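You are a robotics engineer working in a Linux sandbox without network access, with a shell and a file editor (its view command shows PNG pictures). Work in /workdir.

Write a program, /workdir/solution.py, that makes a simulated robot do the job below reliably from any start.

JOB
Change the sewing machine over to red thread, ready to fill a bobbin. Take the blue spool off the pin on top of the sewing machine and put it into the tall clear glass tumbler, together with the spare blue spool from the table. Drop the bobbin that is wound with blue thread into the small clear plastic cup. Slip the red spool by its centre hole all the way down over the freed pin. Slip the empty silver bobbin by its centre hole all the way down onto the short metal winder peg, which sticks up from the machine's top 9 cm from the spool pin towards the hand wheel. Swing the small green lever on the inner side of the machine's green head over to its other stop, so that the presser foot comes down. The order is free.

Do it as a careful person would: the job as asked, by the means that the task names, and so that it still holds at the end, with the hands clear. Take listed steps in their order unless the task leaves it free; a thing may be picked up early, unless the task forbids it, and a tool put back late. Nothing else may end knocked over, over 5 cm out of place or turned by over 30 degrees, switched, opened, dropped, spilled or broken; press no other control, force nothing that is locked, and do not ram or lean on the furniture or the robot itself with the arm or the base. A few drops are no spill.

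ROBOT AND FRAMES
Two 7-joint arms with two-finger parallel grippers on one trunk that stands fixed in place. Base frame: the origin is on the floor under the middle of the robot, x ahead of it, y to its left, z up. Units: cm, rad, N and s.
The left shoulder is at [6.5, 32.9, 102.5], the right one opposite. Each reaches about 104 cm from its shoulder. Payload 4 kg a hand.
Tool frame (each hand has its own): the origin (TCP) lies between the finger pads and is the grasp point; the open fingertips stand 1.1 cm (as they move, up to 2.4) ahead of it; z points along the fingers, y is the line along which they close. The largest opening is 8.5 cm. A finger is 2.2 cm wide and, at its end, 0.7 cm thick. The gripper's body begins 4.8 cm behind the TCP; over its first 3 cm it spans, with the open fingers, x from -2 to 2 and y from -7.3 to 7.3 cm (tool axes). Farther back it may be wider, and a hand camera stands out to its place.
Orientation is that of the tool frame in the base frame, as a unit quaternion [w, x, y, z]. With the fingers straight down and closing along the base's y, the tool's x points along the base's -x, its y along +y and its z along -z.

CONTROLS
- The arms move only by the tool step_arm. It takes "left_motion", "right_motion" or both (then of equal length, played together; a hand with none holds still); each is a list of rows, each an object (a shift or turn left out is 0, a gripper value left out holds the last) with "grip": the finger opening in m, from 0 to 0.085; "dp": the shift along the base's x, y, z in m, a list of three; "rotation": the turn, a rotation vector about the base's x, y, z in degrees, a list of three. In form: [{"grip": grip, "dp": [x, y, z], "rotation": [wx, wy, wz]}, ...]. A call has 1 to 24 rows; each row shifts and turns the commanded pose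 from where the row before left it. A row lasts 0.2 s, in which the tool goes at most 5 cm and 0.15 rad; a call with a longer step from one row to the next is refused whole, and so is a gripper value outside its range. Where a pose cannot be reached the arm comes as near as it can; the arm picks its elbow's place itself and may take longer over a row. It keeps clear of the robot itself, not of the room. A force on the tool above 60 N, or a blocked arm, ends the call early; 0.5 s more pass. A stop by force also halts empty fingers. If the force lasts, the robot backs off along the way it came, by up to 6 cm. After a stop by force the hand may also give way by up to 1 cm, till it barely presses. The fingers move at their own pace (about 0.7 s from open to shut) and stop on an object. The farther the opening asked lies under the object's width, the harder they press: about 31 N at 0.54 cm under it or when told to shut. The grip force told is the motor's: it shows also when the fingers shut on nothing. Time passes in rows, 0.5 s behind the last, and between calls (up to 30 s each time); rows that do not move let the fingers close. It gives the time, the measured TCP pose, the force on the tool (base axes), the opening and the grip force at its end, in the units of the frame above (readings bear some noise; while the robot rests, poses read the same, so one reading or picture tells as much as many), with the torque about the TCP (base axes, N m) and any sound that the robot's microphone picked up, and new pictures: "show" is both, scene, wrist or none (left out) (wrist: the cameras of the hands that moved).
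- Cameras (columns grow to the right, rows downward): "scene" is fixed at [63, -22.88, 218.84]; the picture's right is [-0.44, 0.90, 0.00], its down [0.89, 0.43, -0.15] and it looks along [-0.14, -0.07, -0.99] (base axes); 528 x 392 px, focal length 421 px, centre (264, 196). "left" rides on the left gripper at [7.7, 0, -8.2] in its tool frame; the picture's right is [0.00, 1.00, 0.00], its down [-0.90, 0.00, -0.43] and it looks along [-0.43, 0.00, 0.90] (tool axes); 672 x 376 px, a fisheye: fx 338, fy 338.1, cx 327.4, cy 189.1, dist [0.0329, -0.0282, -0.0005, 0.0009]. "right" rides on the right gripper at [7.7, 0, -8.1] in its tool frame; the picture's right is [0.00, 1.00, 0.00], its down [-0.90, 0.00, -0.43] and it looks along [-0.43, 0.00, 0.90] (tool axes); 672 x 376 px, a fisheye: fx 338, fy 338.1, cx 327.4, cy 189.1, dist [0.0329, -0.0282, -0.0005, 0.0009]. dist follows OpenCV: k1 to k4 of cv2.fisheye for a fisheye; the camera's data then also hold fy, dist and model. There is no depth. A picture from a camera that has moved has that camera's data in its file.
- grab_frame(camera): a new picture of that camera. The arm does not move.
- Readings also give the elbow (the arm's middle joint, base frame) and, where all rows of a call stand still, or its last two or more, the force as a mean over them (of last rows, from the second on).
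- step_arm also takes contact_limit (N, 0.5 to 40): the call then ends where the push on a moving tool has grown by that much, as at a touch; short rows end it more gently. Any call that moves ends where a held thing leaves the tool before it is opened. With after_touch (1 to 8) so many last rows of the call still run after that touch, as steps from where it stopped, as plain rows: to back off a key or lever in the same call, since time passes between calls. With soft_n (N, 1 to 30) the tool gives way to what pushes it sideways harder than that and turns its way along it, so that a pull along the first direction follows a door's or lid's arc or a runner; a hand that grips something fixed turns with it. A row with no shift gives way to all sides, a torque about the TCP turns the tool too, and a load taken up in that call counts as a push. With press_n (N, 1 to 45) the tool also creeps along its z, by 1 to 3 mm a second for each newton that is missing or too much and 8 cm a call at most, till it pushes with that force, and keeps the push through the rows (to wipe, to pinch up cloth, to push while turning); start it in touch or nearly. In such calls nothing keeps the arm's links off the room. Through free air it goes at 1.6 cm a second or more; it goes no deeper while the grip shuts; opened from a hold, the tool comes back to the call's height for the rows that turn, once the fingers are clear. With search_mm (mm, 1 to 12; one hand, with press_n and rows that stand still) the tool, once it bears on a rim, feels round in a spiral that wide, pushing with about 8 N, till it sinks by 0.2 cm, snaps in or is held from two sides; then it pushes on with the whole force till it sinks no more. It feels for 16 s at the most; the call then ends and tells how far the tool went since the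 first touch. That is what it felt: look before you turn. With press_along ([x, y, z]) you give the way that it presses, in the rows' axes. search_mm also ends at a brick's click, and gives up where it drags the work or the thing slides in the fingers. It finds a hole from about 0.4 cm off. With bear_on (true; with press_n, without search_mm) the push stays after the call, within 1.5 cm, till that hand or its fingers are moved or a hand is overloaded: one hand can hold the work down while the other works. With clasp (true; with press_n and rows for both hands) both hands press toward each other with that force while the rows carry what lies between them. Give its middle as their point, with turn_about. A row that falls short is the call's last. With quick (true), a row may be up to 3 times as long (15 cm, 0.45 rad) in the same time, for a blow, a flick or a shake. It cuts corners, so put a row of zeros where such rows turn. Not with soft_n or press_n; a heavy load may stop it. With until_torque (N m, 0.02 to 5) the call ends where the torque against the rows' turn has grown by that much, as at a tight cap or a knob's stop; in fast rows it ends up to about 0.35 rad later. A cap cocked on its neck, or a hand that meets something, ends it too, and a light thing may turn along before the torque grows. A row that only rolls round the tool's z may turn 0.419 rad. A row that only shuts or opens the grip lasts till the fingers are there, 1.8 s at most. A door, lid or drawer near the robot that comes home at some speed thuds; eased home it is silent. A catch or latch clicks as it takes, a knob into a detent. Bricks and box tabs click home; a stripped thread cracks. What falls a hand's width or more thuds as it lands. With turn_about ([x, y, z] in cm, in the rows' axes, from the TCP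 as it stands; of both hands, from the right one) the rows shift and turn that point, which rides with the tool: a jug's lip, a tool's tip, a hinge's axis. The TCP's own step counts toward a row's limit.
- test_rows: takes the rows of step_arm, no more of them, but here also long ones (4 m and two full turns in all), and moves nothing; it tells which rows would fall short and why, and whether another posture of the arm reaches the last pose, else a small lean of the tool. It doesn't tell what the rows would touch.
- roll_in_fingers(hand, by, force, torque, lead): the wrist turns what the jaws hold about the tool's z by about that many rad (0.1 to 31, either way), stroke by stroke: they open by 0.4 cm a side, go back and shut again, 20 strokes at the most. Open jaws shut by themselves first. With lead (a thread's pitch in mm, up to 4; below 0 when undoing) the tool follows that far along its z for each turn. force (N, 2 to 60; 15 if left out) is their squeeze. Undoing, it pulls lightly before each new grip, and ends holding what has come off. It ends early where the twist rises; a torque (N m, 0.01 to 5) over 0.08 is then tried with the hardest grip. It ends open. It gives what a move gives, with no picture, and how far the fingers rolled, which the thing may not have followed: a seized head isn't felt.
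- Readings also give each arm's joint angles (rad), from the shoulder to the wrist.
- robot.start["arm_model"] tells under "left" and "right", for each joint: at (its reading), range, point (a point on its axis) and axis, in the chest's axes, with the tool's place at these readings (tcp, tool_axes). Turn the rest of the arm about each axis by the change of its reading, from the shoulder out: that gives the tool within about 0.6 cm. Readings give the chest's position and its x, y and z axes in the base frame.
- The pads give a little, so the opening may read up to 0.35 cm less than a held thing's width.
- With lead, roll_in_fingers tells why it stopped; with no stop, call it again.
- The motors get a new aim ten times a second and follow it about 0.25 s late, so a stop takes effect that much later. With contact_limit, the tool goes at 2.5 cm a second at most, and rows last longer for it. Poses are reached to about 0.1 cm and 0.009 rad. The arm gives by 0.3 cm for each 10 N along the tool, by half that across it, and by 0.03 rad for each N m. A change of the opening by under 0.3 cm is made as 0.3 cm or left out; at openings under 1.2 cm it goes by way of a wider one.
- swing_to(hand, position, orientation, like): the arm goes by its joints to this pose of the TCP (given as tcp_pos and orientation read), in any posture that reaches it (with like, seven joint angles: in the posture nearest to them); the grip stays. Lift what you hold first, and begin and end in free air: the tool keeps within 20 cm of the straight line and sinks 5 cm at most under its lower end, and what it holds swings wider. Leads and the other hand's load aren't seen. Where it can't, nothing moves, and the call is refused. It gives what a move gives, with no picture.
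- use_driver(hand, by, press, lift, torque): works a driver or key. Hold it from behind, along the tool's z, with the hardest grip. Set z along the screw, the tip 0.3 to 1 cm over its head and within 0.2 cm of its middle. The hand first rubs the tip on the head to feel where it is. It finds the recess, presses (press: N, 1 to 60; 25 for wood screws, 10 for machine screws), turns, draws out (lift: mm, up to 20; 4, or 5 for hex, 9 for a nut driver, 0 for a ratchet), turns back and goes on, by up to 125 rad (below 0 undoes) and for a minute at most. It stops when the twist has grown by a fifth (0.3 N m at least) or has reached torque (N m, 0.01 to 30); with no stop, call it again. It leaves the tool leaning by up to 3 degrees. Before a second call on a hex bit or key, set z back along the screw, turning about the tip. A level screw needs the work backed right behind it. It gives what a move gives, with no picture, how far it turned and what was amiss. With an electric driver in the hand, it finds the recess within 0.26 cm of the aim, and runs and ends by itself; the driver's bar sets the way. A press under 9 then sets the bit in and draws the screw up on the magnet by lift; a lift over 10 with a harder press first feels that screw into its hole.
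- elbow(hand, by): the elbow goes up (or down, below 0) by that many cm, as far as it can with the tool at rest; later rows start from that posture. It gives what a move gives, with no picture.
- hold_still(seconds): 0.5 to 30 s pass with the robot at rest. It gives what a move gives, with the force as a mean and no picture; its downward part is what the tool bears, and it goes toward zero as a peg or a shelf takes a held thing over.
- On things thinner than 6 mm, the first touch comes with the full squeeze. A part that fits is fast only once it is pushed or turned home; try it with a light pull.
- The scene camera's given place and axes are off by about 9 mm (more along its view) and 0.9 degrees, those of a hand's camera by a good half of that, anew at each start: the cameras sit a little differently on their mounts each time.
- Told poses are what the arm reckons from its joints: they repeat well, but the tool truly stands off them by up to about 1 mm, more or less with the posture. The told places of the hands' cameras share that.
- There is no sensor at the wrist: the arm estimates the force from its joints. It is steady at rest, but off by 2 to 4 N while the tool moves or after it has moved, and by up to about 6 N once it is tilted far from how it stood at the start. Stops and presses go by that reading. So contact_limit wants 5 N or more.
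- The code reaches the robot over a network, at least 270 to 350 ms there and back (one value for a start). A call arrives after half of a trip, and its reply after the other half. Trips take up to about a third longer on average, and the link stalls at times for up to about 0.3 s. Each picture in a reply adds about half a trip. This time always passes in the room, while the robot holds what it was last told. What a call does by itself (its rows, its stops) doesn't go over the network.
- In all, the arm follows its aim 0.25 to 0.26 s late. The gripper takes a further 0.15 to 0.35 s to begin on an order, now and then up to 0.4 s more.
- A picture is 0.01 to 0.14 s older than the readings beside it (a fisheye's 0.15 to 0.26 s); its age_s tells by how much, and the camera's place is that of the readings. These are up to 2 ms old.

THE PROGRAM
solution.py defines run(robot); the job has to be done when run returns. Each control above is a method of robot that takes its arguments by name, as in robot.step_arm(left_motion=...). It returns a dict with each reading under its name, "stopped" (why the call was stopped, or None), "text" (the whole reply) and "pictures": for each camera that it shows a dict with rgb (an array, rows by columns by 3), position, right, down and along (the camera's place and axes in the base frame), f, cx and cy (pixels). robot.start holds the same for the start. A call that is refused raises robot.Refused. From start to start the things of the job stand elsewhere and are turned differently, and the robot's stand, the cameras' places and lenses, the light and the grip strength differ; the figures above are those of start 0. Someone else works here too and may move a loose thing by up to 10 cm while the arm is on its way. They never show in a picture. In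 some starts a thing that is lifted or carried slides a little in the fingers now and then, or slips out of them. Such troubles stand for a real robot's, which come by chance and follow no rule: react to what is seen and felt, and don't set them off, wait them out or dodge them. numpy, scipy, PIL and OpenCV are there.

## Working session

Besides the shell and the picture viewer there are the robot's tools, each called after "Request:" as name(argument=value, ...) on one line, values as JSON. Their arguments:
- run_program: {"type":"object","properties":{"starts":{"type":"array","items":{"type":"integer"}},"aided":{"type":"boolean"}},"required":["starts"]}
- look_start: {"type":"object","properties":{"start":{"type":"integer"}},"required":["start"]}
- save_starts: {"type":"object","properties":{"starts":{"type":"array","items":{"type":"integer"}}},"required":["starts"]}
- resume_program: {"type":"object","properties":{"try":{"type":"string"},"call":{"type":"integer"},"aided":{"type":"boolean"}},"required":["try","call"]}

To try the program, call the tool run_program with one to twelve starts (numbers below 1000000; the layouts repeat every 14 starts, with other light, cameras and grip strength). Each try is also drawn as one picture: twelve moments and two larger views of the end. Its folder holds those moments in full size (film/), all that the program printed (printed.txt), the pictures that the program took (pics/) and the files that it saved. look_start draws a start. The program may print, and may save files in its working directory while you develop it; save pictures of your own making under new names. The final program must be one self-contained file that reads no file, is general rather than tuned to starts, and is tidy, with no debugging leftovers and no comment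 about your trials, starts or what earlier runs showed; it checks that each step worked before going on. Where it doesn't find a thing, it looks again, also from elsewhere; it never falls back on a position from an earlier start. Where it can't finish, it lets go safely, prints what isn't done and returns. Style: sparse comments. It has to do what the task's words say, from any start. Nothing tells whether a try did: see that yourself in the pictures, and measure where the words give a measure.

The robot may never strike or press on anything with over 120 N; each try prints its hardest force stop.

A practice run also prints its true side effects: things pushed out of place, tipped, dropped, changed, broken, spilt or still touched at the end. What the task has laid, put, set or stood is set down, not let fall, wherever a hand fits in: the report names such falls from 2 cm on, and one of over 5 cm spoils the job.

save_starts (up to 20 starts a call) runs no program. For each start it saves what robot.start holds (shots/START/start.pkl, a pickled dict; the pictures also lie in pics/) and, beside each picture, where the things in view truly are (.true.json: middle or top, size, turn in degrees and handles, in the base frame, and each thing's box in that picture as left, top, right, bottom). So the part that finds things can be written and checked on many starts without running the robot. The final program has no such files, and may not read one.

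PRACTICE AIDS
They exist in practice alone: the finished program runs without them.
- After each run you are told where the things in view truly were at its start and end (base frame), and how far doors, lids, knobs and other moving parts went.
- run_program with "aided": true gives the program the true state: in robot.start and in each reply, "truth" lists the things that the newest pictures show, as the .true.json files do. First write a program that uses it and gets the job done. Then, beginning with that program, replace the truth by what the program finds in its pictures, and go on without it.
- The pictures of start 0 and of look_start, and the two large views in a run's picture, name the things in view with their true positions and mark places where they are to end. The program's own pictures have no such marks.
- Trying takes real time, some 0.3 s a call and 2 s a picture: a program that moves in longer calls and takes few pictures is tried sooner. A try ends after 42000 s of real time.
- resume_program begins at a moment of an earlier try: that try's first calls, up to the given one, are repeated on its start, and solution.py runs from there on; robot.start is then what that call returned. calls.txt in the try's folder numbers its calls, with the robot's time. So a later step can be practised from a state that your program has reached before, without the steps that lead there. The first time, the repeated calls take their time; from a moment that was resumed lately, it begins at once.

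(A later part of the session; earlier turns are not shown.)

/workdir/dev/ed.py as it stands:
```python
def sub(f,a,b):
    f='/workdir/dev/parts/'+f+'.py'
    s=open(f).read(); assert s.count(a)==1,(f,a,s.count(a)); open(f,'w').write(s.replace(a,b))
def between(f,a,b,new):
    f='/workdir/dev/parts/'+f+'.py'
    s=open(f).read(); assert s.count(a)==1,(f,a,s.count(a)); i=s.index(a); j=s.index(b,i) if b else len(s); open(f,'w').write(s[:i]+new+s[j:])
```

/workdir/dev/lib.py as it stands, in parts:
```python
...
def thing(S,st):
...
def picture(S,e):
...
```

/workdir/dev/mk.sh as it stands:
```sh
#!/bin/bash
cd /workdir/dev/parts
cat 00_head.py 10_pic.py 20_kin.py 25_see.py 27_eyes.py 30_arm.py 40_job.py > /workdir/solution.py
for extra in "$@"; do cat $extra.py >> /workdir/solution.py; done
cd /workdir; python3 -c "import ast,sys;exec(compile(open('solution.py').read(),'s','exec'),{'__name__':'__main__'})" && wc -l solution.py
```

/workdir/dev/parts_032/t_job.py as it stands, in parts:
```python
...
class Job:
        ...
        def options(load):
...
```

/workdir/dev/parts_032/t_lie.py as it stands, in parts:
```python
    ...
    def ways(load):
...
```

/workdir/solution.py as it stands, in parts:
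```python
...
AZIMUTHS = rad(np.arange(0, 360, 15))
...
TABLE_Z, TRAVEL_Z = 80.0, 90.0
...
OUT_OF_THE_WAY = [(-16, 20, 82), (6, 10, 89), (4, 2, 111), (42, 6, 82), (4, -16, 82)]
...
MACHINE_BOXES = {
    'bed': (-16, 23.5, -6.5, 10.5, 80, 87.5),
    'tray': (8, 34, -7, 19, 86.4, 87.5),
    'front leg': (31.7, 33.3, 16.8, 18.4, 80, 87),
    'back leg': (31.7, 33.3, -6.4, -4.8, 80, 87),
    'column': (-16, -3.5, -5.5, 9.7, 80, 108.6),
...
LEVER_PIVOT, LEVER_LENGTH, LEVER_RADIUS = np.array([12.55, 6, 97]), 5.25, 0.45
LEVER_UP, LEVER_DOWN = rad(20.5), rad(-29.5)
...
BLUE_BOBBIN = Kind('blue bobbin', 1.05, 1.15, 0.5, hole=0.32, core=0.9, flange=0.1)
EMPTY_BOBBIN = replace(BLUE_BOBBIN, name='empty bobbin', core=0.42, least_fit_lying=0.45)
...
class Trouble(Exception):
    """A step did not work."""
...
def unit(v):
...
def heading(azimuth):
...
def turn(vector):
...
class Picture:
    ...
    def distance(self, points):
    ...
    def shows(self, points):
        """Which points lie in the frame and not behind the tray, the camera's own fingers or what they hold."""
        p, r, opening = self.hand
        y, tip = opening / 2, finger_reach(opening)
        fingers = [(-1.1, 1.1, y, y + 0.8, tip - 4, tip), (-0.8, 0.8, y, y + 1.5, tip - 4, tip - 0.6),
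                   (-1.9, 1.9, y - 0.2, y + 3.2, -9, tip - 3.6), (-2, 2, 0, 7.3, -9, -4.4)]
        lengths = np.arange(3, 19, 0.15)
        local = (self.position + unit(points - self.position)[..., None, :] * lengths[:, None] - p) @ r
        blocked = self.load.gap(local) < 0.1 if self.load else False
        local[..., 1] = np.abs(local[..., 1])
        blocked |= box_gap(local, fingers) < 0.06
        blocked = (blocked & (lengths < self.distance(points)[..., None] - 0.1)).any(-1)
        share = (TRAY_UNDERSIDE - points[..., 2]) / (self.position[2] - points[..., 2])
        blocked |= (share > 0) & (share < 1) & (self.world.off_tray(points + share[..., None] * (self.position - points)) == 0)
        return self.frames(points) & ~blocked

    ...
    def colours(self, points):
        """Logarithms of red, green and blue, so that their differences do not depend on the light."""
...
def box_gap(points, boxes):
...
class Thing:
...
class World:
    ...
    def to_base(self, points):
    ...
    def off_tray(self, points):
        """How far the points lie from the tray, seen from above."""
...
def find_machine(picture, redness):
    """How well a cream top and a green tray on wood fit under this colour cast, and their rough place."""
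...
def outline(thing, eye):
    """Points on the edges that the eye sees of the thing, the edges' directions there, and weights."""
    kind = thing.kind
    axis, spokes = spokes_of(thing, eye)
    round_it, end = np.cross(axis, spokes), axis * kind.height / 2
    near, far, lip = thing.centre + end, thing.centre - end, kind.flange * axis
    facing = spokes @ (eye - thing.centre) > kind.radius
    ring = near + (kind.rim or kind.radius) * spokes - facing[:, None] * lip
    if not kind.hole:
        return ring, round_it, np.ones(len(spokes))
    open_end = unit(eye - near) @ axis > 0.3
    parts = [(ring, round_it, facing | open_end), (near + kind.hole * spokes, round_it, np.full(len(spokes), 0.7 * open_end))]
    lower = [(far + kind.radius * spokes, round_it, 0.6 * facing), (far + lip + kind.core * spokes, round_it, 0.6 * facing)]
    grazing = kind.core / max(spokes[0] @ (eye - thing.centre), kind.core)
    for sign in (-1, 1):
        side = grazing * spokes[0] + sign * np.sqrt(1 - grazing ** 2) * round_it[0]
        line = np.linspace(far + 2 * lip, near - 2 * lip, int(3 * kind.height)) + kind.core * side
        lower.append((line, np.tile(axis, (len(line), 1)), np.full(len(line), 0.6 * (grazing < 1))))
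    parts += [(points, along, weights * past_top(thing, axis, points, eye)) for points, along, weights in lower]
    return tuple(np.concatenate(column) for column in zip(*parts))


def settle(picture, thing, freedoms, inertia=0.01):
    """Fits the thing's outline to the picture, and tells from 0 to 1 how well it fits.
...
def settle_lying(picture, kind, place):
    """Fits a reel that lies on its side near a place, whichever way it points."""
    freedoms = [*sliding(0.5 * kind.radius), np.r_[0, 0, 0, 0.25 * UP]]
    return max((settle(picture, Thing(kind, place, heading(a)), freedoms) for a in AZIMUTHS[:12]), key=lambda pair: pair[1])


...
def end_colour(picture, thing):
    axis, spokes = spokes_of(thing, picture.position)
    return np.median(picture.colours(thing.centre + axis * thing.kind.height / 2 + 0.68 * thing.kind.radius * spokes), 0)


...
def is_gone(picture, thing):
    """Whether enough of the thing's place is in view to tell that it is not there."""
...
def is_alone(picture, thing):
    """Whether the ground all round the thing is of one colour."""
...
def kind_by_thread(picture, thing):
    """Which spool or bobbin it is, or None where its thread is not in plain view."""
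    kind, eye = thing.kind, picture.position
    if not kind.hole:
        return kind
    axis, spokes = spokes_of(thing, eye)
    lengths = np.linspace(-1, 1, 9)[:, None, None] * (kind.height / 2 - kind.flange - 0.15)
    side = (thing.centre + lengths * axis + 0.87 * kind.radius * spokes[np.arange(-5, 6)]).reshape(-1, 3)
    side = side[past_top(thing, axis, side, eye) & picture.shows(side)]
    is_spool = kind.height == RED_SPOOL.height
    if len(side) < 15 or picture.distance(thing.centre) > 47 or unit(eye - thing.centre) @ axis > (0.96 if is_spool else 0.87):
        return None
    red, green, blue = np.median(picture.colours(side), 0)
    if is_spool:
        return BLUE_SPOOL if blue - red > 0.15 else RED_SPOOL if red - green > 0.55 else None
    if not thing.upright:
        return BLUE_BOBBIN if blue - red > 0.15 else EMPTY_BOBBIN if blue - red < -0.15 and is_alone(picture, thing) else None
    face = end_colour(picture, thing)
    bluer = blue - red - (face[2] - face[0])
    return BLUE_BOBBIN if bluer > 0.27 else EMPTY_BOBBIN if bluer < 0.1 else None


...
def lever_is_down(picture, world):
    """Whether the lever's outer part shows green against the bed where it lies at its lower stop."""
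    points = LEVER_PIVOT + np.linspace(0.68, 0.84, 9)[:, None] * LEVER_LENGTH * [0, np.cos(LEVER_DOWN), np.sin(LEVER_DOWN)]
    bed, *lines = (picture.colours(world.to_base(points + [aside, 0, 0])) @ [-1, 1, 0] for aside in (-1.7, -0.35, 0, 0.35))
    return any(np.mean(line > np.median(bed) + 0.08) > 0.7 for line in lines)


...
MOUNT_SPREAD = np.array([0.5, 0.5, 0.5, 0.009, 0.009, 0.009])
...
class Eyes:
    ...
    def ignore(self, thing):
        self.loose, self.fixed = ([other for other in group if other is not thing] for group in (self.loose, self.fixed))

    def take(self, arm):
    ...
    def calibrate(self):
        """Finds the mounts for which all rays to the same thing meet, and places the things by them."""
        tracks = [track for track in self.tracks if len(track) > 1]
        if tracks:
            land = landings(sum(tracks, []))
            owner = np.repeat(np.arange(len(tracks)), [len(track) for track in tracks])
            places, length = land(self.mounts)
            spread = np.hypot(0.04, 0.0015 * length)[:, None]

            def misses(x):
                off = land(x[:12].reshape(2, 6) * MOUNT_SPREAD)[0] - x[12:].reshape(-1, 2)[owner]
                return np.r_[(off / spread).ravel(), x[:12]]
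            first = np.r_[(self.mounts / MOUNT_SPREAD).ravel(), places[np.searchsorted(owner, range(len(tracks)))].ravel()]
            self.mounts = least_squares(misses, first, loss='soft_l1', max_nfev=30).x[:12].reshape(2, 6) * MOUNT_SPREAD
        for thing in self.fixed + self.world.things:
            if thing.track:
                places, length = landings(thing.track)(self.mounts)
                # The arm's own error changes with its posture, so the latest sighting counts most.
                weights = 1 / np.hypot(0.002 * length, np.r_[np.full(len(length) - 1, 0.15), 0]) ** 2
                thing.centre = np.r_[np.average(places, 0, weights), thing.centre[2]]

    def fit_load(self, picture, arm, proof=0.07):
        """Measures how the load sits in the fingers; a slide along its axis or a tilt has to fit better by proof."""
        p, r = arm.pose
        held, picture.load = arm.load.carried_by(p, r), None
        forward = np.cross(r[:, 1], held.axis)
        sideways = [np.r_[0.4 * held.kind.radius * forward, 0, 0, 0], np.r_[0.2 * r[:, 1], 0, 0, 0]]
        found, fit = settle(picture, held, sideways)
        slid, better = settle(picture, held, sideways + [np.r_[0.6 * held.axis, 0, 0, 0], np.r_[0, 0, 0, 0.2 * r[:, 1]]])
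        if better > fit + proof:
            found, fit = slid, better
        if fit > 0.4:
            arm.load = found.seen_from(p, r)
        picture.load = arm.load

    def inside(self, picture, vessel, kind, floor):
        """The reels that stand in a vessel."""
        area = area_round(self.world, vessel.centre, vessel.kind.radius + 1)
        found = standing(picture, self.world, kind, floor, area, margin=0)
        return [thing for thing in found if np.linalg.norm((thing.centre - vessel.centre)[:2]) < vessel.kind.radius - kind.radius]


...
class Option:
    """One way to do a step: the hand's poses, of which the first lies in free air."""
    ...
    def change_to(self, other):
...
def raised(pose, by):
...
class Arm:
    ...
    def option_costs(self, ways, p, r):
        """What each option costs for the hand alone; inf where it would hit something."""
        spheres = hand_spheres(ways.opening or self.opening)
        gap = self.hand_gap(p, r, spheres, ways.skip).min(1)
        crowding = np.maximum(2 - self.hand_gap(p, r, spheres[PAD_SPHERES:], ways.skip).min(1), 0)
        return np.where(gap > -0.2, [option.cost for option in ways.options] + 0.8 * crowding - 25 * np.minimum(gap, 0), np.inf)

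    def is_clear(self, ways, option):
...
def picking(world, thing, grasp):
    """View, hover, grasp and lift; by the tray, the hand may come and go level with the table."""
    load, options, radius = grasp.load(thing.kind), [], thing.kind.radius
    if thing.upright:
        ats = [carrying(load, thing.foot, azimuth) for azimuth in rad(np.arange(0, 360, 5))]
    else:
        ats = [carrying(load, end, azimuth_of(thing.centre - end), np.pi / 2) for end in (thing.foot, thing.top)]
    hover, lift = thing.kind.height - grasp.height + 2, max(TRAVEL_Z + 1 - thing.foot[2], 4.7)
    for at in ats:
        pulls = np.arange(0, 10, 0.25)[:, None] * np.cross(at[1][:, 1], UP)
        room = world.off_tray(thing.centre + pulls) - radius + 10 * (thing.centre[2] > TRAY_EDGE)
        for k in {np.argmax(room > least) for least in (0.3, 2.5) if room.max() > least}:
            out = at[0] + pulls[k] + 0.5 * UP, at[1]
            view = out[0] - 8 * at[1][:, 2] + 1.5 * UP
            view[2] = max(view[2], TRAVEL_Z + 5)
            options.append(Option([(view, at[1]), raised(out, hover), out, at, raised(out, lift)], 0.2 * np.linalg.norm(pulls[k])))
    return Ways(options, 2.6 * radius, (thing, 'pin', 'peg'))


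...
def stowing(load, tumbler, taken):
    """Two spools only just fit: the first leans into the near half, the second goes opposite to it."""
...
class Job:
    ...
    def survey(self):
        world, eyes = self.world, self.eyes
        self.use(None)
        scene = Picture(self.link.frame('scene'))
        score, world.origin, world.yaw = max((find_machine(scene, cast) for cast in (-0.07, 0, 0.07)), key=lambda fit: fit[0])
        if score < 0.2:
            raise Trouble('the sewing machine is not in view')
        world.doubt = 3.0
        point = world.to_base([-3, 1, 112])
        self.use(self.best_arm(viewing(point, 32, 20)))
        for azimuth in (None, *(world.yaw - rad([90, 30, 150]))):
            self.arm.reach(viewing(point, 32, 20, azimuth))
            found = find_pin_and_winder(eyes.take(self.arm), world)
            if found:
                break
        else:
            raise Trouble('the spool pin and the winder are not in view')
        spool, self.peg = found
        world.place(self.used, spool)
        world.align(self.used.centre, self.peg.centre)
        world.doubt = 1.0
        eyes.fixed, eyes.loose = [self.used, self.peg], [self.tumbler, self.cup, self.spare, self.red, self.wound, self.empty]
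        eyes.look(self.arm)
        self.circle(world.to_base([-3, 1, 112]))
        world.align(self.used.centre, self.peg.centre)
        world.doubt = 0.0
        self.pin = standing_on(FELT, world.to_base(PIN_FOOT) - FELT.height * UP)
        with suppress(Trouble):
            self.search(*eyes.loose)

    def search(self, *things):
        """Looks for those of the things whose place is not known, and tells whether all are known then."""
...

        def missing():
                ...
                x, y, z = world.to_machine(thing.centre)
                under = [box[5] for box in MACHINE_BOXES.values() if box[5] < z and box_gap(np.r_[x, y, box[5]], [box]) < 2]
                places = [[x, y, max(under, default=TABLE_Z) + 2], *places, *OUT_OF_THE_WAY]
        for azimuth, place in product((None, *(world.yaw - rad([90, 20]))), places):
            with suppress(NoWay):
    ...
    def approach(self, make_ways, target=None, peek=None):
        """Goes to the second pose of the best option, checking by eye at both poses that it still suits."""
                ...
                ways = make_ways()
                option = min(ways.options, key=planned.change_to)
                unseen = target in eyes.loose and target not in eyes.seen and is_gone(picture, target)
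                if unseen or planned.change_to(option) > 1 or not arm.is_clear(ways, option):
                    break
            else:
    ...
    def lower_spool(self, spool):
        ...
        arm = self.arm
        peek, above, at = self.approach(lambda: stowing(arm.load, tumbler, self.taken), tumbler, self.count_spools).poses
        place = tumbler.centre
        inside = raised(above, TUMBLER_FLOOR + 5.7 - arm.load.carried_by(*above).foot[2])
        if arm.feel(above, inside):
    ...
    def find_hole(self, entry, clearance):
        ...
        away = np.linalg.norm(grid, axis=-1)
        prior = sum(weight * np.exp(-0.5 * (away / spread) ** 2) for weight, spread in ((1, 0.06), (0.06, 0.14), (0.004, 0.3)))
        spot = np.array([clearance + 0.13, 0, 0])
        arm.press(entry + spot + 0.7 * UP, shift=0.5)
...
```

```bash
cd /workdir/dev; ls -d ../runs/031*; for f in ../runs/031*/trace.txt; do echo $f; grep "spin\|creep\|let_go" $f | cut -c1-130 | head -34; done
```

```text
../runs/031_start28
../runs/031_start40
../runs/031_start43
../runs/031_start49
../runs/031_start28/trace.txt
      spin [0.0] foot [ 0.13 -0.02  2.57] lag [-0.04 -0.01  0.02] [-1.2  1.6  1.2] (1, 46.0) t 68.5
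      spin [0.0] foot [ 0.14 -0.02  2.4 ] lag [-0.03 -0.01 -0.  ] [-1.6  1.4  1.5] (1, 46.0) t 70.2
      spin [0.0] foot [ 0.16 -0.02  2.26] lag [-0.01 -0.01 -0.  ] [-2.   0.7  1.6] (1, 46.0) t 72.0
      spin [0.0] foot [0.17 0.   2.11] lag [-0.    0.01 -0.  ] [-1.5  1.5  0.8] (1, 46.0) t 73.7
      spin [0.0] foot [0.18 0.01 1.94] lag [ 0.01  0.02 -0.03] [-1.7  1.1  0.3] (1, 46.0) t 75.5
      spin [0.0] foot [ 0.18 -0.02  1.82] lag [ 0.01 -0.01 -0.  ] [-2.3  0.9  0.6] (1, 46.0) t 77.2
      spin [-0.1] foot [ 0.19 -0.01  1.8 ] lag [ 0.02 -0.    0.12] [-2.1  0.7  3.2] (1, 46.0) t 79.0
      spin [-0.1] foot [ 0.19 -0.02  1.8 ] lag [ 0.02 -0.    0.27] [-3.2  0.9  8.2] (1, 46.0) t 80.7
      spin [-0.1] foot [ 0.2  -0.01  1.79] lag [0.03 0.01 0.4 ] [-3.6  1.  10.6] (1, 46.0) t 82.5
    creep True left [0.03 0.01 0.84] lag [0.03 0.01 0.4 ] F [-3.6  1.  10.6] cpu0.1
      spin [8.4] foot [ 0.05 -0.03  1.79] lag [ 0.06 -0.01  0.4 ] [-2.6  2.2  7.9] (1, 46.0) t 86.0
      spin [13.5] foot [ 0.   -0.02  1.79] lag [ 0.05 -0.    0.4 ] [-3.1  1.8  9.8] (1, 46.0) t 89.5
      spin [20.5] foot [ 0.   -0.01  1.79] lag [ 0.07 -0.01  0.4 ] [-1.9  0.   8.2] (1, 46.0) t 93.0
      spin [26.0] foot [-0.06 -0.04  1.79] lag [0.04 0.01 0.4 ] [-3.3  1.5  8.6] (1, 46.0) t 96.6
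      spin [26.4] foot [0.01 0.02 1.78] lag [ 0.05 -0.02  0.39] [-2.6 -0.3  9.4] (1, 46.0) t 100.1
      spin [26.2] foot [-0.03 -0.1   1.8 ] lag [ 0.01 -0.03  0.41] [-2.6  0.8  7.6] (1, 46.0) t 103.7
      spin [25.8] foot [-0.1   0.03  1.79] lag [-0.01 -0.01  0.4 ] [-4.1  1.1  9. ] (1, 46.0) t 107.2
      spin [25.4] foot [ 0.05 -0.06  1.81] lag [ 0.04 -0.    0.42] [-2.7 -0.3  9.4] (1, 46.0) t 110.7
      spin [26.0] foot [0.1  0.07 1.8 ] lag [0.06 0.02 0.41] [-2.2  0.6  8.9] (1, 46.0) t 114.3
      spin [39.0] foot [-0.01  0.04  1.79] lag [ 0.06 -0.    0.4 ] [-0.1 -0.2  9.2] (1, 46.0) t 117.8
      spin [37.1] foot [ 0.02 -0.03  1.8 ] lag [-0.   -0.05  0.41] [-3.2  0.6  9. ] (1, 46.0) t 121.3
      spin [46.8] foot [0.06 0.02 1.8 ] lag [ 0.03 -0.02  0.41] [-4.6  1.1  9.9] (1, 46.0) t 124.9
      spin [46.9] foot [ 0.04 -0.09  1.79] lag [ 0.04 -0.02  0.4 ] [-4.5  1.3  9.1] (1, 46.0) t 128.4
      spin [62.3] foot [-0.05  0.07  1.52] lag [0.05 0.01 0.13] [-1.8  2.5  3.6] (1, 46.0) t 131.9
      spin [62.5] foot [-0.06  0.07  1.26] lag [0.03 0.01 0.25] [-0.7  2.5  5.7] (1, 46.0) t 133.9
      spin [62.5] foot [-0.05  0.08  0.8 ] lag [0.04 0.02 0.18] [-1.7  2.   5.9] (1, 46.0) t 135.8
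      spin [62.5] foot [-0.09  0.06  0.47] lag [-0.    0.01  0.23] [-0.9  2.   6.3] (1, 46.0) t 137.7
      spin [62.5] foot [-0.05  0.07  0.11] lag [0.05 0.02 0.26] [-1.3  2.3  5.9] (1, 46.0) t 139.6
      spin [62.4] foot [-0.03  0.07  0.  ] lag [0.06 0.02 0.53] [-3.   2.7 13. ] (1, 46.0) t 141.6
      spin [62.1] foot [-0.03  0.06 -0.02] lag [0.05 0.02 0.9 ] [-4.9  3.1 22.3] (0, 45.0) t 143.5
    creep True left [0.05 0.02 3.98] lag [0.05 0.02 0.9 ] F [-4.9  3.1 22.3] cpu0.1
      spin [62.2] foot [-0.05  0.   -0.  ] lag [ 0.06 -0.    0.02] [-0.6  1.9  1.2] (1, 46.0) t 146.0
    let_go (array([ 43.51, -50.05, 109.43]), 2.6) cpu0.0
../runs/031_start40/trace.txt
      spin [0.0] foot [ 0.17 -0.03  2.58] lag [-0.01 -0.03  0.03] [-2.3  0.1  0.2] (0, 101.0) t 75.8
      spin [0.0] foot [ 0.19 -0.05  2.42] lag [ 0.02 -0.05  0.02] [-2.  -0.4  0. ] (0, 101.0) t 77.4
      spin [0.0] foot [ 0.18 -0.03  2.28] lag [ 0.01 -0.03  0.02] [-1.7 -0.7  0.4] (0, 101.0) t 79.1
      spin [0.0] foot [ 0.18 -0.05  2.11] lag [ 0.01 -0.05 -0.  ] [-1.7 -0.5  0.3] (0, 101.0) t 80.8
      spin [0.0] foot [ 0.18 -0.03  1.96] lag [ 0.01 -0.03 -0.01] [-1.2 -0.3  0.6] (0, 101.0) t 82.4
      spin [0.0] foot [ 0.21 -0.04  1.83] lag [ 0.04 -0.04  0.01] [-1.5  0.   0.7] (0, 101.0) t 84.1
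      spin [0.0] foot [ 0.21 -0.05  1.79] lag [ 0.04 -0.04  0.11] [-1.4 -0.3  2.6] (0, 101.0) t 85.7
      spin [-0.0] foot [ 0.21 -0.04  1.79] lag [ 0.04 -0.03  0.26] [-1.8  0.   6.2] (0, 101.0) t 87.4
      spin [0.0] foot [ 0.22 -0.05  1.78] lag [ 0.05 -0.03  0.39] [-1.8  0.3 10.8] (0, 101.0) t 89.1
    creep True left [ 0.05 -0.03  0.83] lag [ 0.05 -0.03  0.39] F [-1.8  0.3 10.8] cpu0.1
      spin [-0.0] foot [-0.01  0.04  1.78] lag [0.01 0.04 0.39] [-2.4  0.3 10.1] (0, 101.0) t 92.6
      spin [0.8] foot [ 0.04 -0.08  1.78] lag [ 0.06 -0.03  0.39] [-1.3  0.3 10. ] (0, 101.0) t 96.1
      spin [8.5] foot [-0.07 -0.02  1.78] lag [-0.02  0.01  0.39] [-0.7  0.8 10.1] (0, 101.0) t 99.6
      spin [8.9] foot [-0.05 -0.    1.78] lag [-0.05  0.01  0.39] [-1.3  1.7  9.1] (0, 101.0) t 103.1
      spin [9.6] foot [0.05 0.01 1.59] lag [0.02 0.02 0.2 ] [-2.  -0.4  4.3] (0, 101.0) t 106.5
      spin [9.6] foot [0.06 0.01 1.36] lag [0.03 0.03 0.36] [-2.4  0.4  9. ] (0, 101.0) t 108.4
      spin [9.7] foot [ 0.05 -0.02  1.05] lag [0.02 0.   0.43] [-1.5  1.2 10.8] (0, 101.0) t 110.2
      spin [9.6] foot [ 0.06 -0.01  0.66] lag [0.03 0.01 0.42] [-1.8  0.6 10.2] (0, 101.0) t 112.1
      spin [9.6] foot [ 0.09 -0.01  0.32] lag [0.06 0.01 0.47] [-1.2  0.3  9.4] (0, 101.0) t 113.9
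      spin [9.8] foot [ 0.06  0.01 -0.05] lag [0.03 0.03 0.49] [-1.7  0.2 12.7] (0, 102.0) t 115.8
      spin [30.9] foot [ 0.08  0.01 -0.19] lag [0.05 0.03 0.73] [-2.4  0.6 18.6] (0, 122.0) t 117.7
    creep True left [0.05 0.03 3.81] lag [0.05 0.03 0.73] F [-2.4  0.6 18.6] cpu0.1
      spin [30.9] foot [-0.01 -0.04 -0.19] lag [ 0.05  0.02 -0.  ] [-1.2 -1.5  1.2] (0, 122.0) t 120.1
    let_go (array([ 38.57, -55.05, 109.24]), 2.6) cpu0.0
../runs/031_start43/trace.txt
      spin [0.0] foot [ 0.13 -0.01  2.56] lag [-0.04 -0.01  0.01] [-2.5  0.2  2.2] (3, -103.0) t 59.4
      spin [0.0] foot [0.11 0.02 2.41] lag [-0.05  0.02  0.01] [-2.6 -0.1  2.5] (3, -103.0) t 61.2
      spin [0.0] foot [0.13 0.01 2.29] lag [-0.03  0.01  0.03] [-2.  -0.2  2.7] (3, -103.0) t 63.1
      spin [0.0] foot [ 0.12 -0.02  2.08] lag [-0.04 -0.02 -0.03] [-2.3 -0.2  2.4] (3, -103.0) t 64.9
      spin [0.0] foot [ 0.13 -0.01  2.  ] lag [-0.03 -0.01  0.03] [-2.  -0.2  2. ] (3, -103.0) t 66.7
      spin [-0.0] foot [0.14 0.03 1.92] lag [-0.03  0.03  0.1 ] [-1.7  0.   2.9] (3, -103.0) t 68.6
      spin [-0.0] foot [0.13 0.03 1.81] lag [-0.04  0.03  0.13] [-0.9  0.2  4.2] (3, -103.0) t 70.4
      spin [-0.1] foot [0.13 0.06 1.75] lag [-0.04  0.07  0.22] [-0.7  0.1  5.7] (3, -103.0) t 72.2
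      spin [-0.1] foot [0.15 0.06 1.73] lag [-0.02  0.06  0.35] [-2.2  0.8  6.4] (3, -103.0) t 74.1
    creep True left [-0.02  0.06  0.78] lag [-0.02  0.06  0.35] F [-2.2  0.8  6.4] cpu0.1
      spin [-0.3] foot [0.05 0.01 2.  ] lag [0.02 0.03 0.61] [-1.4  0.5  8.2] (3, -103.0) t 77.8
      spin [1.3] foot [0.14 0.03 1.71] lag [-0.01 -0.    0.33] [-1.8 -0.2  6.6] (3, -103.0) t 81.5
      spin [1.3] foot [0.14 0.04 1.62] lag [-0.01  0.01  0.62] [-2.1 -0.2  8.4] (3, -103.0) t 83.6
      spin [1.3] foot [0.14 0.02 1.25] lag [-0.02 -0.    0.63] [-1.9 -1.   9.5] (3, -103.0) t 85.7
      spin [1.3] foot [ 0.14 -0.01  0.92] lag [-0.02 -0.03  0.68] [-1.8  0.1  9.4] (3, -103.0) t 87.7
      spin [1.3] foot [ 0.13 -0.    0.45] lag [-0.03 -0.03  0.6 ] [-2.2  0.5  9.5] (3, -103.0) t 89.7
      spin [1.2] foot [ 0.14 -0.    0.24] lag [-0.02 -0.03  0.77] [-1.8 -0.2 10.4] (2, -103.0) t 91.9
      spin [1.0] foot [ 0.15 -0.01  0.23] lag [-0.03 -0.03  1.15] [-2.5 -0.4 14. ] (2, -104.0) t 94.0
    creep True left [-0.03 -0.03  4.22] lag [-0.03 -0.03  1.15] F [-2.5 -0.4 14. ] cpu0.1
      spin [0.7] foot [0.05 0.02 0.2 ] lag [-0.04 -0.03  1.5 ] [-3.3 -0.8 18.2] (2, -104.0) t 96.7
      spin [0.5] foot [0.05 0.   0.19] lag [-0.06 -0.04  1.88] [-3.5 -0.9 22.2] (1, -104.0) t 98.7
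    creep True left [-0.06 -0.04  4.18] lag [-0.06 -0.04  1.88] F [-3.5 -0.9 22.2] cpu0.0
      spin [0.4] foot [0.07 0.01 0.16] lag [-0.08 -0.04  2.23] [-4.3 -0.8 25.2] (1, -104.0) t 101.4
      spin [0.2] foot [0.09 0.   0.14] lag [-0.08 -0.04  2.6 ] [-5.1 -0.9 29.6] (0, -104.0) t 103.5
    creep True left [-0.08 -0.04  4.13] lag [-0.08 -0.04  2.6 ] F [-5.1 -0.9 29.6] cpu0.0
      spin [0.4] foot [ 0.05 -0.    0.18] lag [-0.01 -0.06  0.05] [-1.4  0.1  2.6] (2, -104.0) t 107.0
    let_go (array([ 73.26, -47.06, 109.59]), 2.6) cpu0.0
../runs/031_start49/trace.txt
```

```bash
cd /workdir/dev; python3 - <<'E'
from ed import *
sub('10_pic','''        blocked |= (share > 0) & (share < 1) & (self.world.off_tray(points + share[..., None] * (self.position - points)) == 0)
''','''        crossing = points + share[..., None] * (self.position - points)
        blocked |= (share > 0) & (share < 1) & (self.world.off_tray(crossing) == 0)
''')
sub('25_see','''    parts = [(ring, round_it, facing | open_end), (near + kind.hole * spokes, round_it, np.full(len(spokes), 0.7 * open_end))]
    lower = [(far + kind.radius * spokes, round_it, 0.6 * facing), (far + lip + kind.core * spokes, round_it, 0.6 * facing)]
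''','''    parts = [(ring, round_it, facing | open_end),
             (near + kind.hole * spokes, round_it, np.full(len(spokes), 0.7 * open_end))]
    lower = [(far + kind.radius * spokes, round_it, 0.6 * facing),
             (far + lip + kind.core * spokes, round_it, 0.6 * facing)]
''')
sub('25_see','''    return max((settle(picture, Thing(kind, place, heading(a)), freedoms) for a in AZIMUTHS[:12]), key=lambda pair: pair[1])
''','''    fitted = [settle(picture, Thing(kind, place, heading(a)), freedoms) for a in AZIMUTHS[:12]]
    return max(fitted, key=lambda pair: pair[1])
''')
sub('25_see','''    return np.median(picture.colours(thing.centre + axis * thing.kind.height / 2 + 0.68 * thing.kind.radius * spokes), 0)
''','''    near = thing.centre + axis * thing.kind.height / 2
    return np.median(picture.colours(near + 0.68 * thing.kind.radius * spokes), 0)
''')
sub('25_see','''    if len(side) < 15 or picture.distance(thing.centre) > 47 or unit(eye - thing.centre) @ axis > (0.96 if is_spool else 0.87):
''','''    end_on = unit(eye - thing.centre) @ axis > (0.96 if is_spool else 0.87)
    if end_on or len(side) < 15 or picture.distance(thing.centre) > 47:
''')
sub('25_see','''        return BLUE_BOBBIN if blue - red > 0.15 else EMPTY_BOBBIN if blue - red < -0.15 and is_alone(picture, thing) else None
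''','''        bare = blue - red < -0.15 and is_alone(picture, thing)
        return BLUE_BOBBIN if blue - red > 0.15 else EMPTY_BOBBIN if bare else None
''')
sub('25_see','''    points = LEVER_PIVOT + np.linspace(0.68, 0.84, 9)[:, None] * LEVER_LENGTH * [0, np.cos(LEVER_DOWN), np.sin(LEVER_DOWN)]
    bed, *lines = (picture.colours(world.to_base(points + [aside, 0, 0])) @ [-1, 1, 0] for aside in (-1.7, -0.35, 0, 0.35))
''','''    lever = turn([LEVER_DOWN, 0, 0]) @ [0, LEVER_LENGTH, 0]
    points = LEVER_PIVOT + np.linspace(0.68, 0.84, 9)[:, None] * lever
    bed, *lines = (picture.colours(world.to_base(points + [x, 0, 0])) @ [-1, 1, 0] for x in (-1.7, -0.35, 0, 0.35))
''')
sub('27_eyes','''        self.loose, self.fixed = ([other for other in group if other is not thing] for group in (self.loose, self.fixed))
''','''        self.loose = [other for other in self.loose if other is not thing]
        self.fixed = [other for other in self.fixed if other is not thing]
''')
sub('27_eyes','''            first = np.r_[(self.mounts / MOUNT_SPREAD).ravel(), places[np.searchsorted(owner, range(len(tracks)))].ravel()]
''','''            first_places = places[np.searchsorted(owner, range(len(tracks)))]
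            first = np.r_[(self.mounts / MOUNT_SPREAD).ravel(), first_places.ravel()]
''')
sub('27_eyes','''        found, fit = settle(picture, held, sideways)
        slid, better = settle(picture, held, sideways + [np.r_[0.6 * held.axis, 0, 0, 0], np.r_[0, 0, 0, 0.2 * r[:, 1]]])
''','''        slide_and_tilt = [np.r_[0.6 * held.axis, 0, 0, 0], np.r_[0, 0, 0, 0.2 * r[:, 1]]]
        found, fit = settle(picture, held, sideways)
        slid, better = settle(picture, held, sideways + slide_and_tilt)
''')
sub('27_eyes','''        return [thing for thing in found if np.linalg.norm((thing.centre - vessel.centre)[:2]) < vessel.kind.radius - kind.radius]
''','''        room = vessel.kind.radius - kind.radius
        return [thing for thing in found if np.linalg.norm((thing.centre - vessel.centre)[:2]) < room]
''')
sub('30_arm','''        return np.where(gap > -0.2, [option.cost for option in ways.options] + 0.8 * crowding - 25 * np.minimum(gap, 0), np.inf)
''','''        cost = [option.cost for option in ways.options] + 0.8 * crowding - 25 * np.minimum(gap, 0)
        return np.where(gap > -0.2, cost, np.inf)
''')
sub('40_job','''            options.append(Option([(view, at[1]), raised(out, hover), out, at, raised(out, lift)], 0.2 * np.linalg.norm(pulls[k])))
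''','''            poses = [(view, at[1]), raised(out, hover), out, at, raised(out, lift)]
            options.append(Option(poses, 0.2 * np.linalg.norm(pulls[k])))
''')
sub('40_job','''        score, world.origin, world.yaw = max((find_machine(scene, cast) for cast in (-0.07, 0, 0.07)), key=lambda fit: fit[0])
        if score < 0.2:
            raise Trouble('the sewing machine is not in view')
        world.doubt = 3.0
''','''        score, origin, yaw = max((find_machine(scene, cast) for cast in (-0.07, 0, 0.07)), key=lambda fit: fit[0])
        if score < 0.2:
            raise Trouble('the sewing machine is not in view')
        world.origin, world.yaw, world.doubt = origin, yaw, 3.0
''')
sub('40_job','''        eyes.fixed, eyes.loose = [self.used, self.peg], [self.tumbler, self.cup, self.spare, self.red, self.wound, self.empty]
''','''        eyes.fixed = [self.used, self.peg]
        eyes.loose = [self.tumbler, self.cup, self.spare, self.red, self.wound, self.empty]
''')
sub('40_job','''                under = [box[5] for box in MACHINE_BOXES.values() if box[5] < z and box_gap(np.r_[x, y, box[5]], [box]) < 2]
                places = [[x, y, max(under, default=TABLE_Z) + 2], *places, *OUT_OF_THE_WAY]
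''','''                tops = [box[5] for box in MACHINE_BOXES.values() if box_gap(np.r_[x, y, box[5]], [box]) < 2]
                ground = max((top for top in tops if top < z), default=TABLE_Z)
                places = [[x, y, ground + 2], *places, *OUT_OF_THE_WAY]
''')
sub('40_job','''        peek, above, at = self.approach(lambda: stowing(arm.load, tumbler, self.taken), tumbler, self.count_spools).poses
        place = tumbler.centre
''','''        option = self.approach(lambda: stowing(arm.load, tumbler, self.taken), tumbler, self.count_spools)
        peek, above, at = option.poses
        place = tumbler.centre
''')
sub('40_job','''        prior = sum(weight * np.exp(-0.5 * (away / spread) ** 2) for weight, spread in ((1, 0.06), (0.06, 0.14), (0.004, 0.3)))
''','''        prior = np.exp(-0.5 * (away[..., None] / [0.06, 0.14, 0.3]) ** 2) @ [1, 0.06, 0.004]
''')
sub('40_job','''                option = min(ways.options, key=planned.change_to)
                unseen = target in eyes.loose and target not in eyes.seen and is_gone(picture, target)
                if unseen or planned.change_to(option) > 1 or not arm.is_clear(ways, option):
''','''                option = min(ways.options, key=planned.change_to, default=None)
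                unseen = target in eyes.loose and target not in eyes.seen and is_gone(picture, target)
                if unseen or not option or planned.change_to(option) > 1 or not arm.is_clear(ways, option):
''')
E
./mk.sh; awk 'length>120{print FILENAME": "FNR}' ../solution.py; ./mk.sh 90_dev
```

```text
1819 solution.py
1928 solution.py
```

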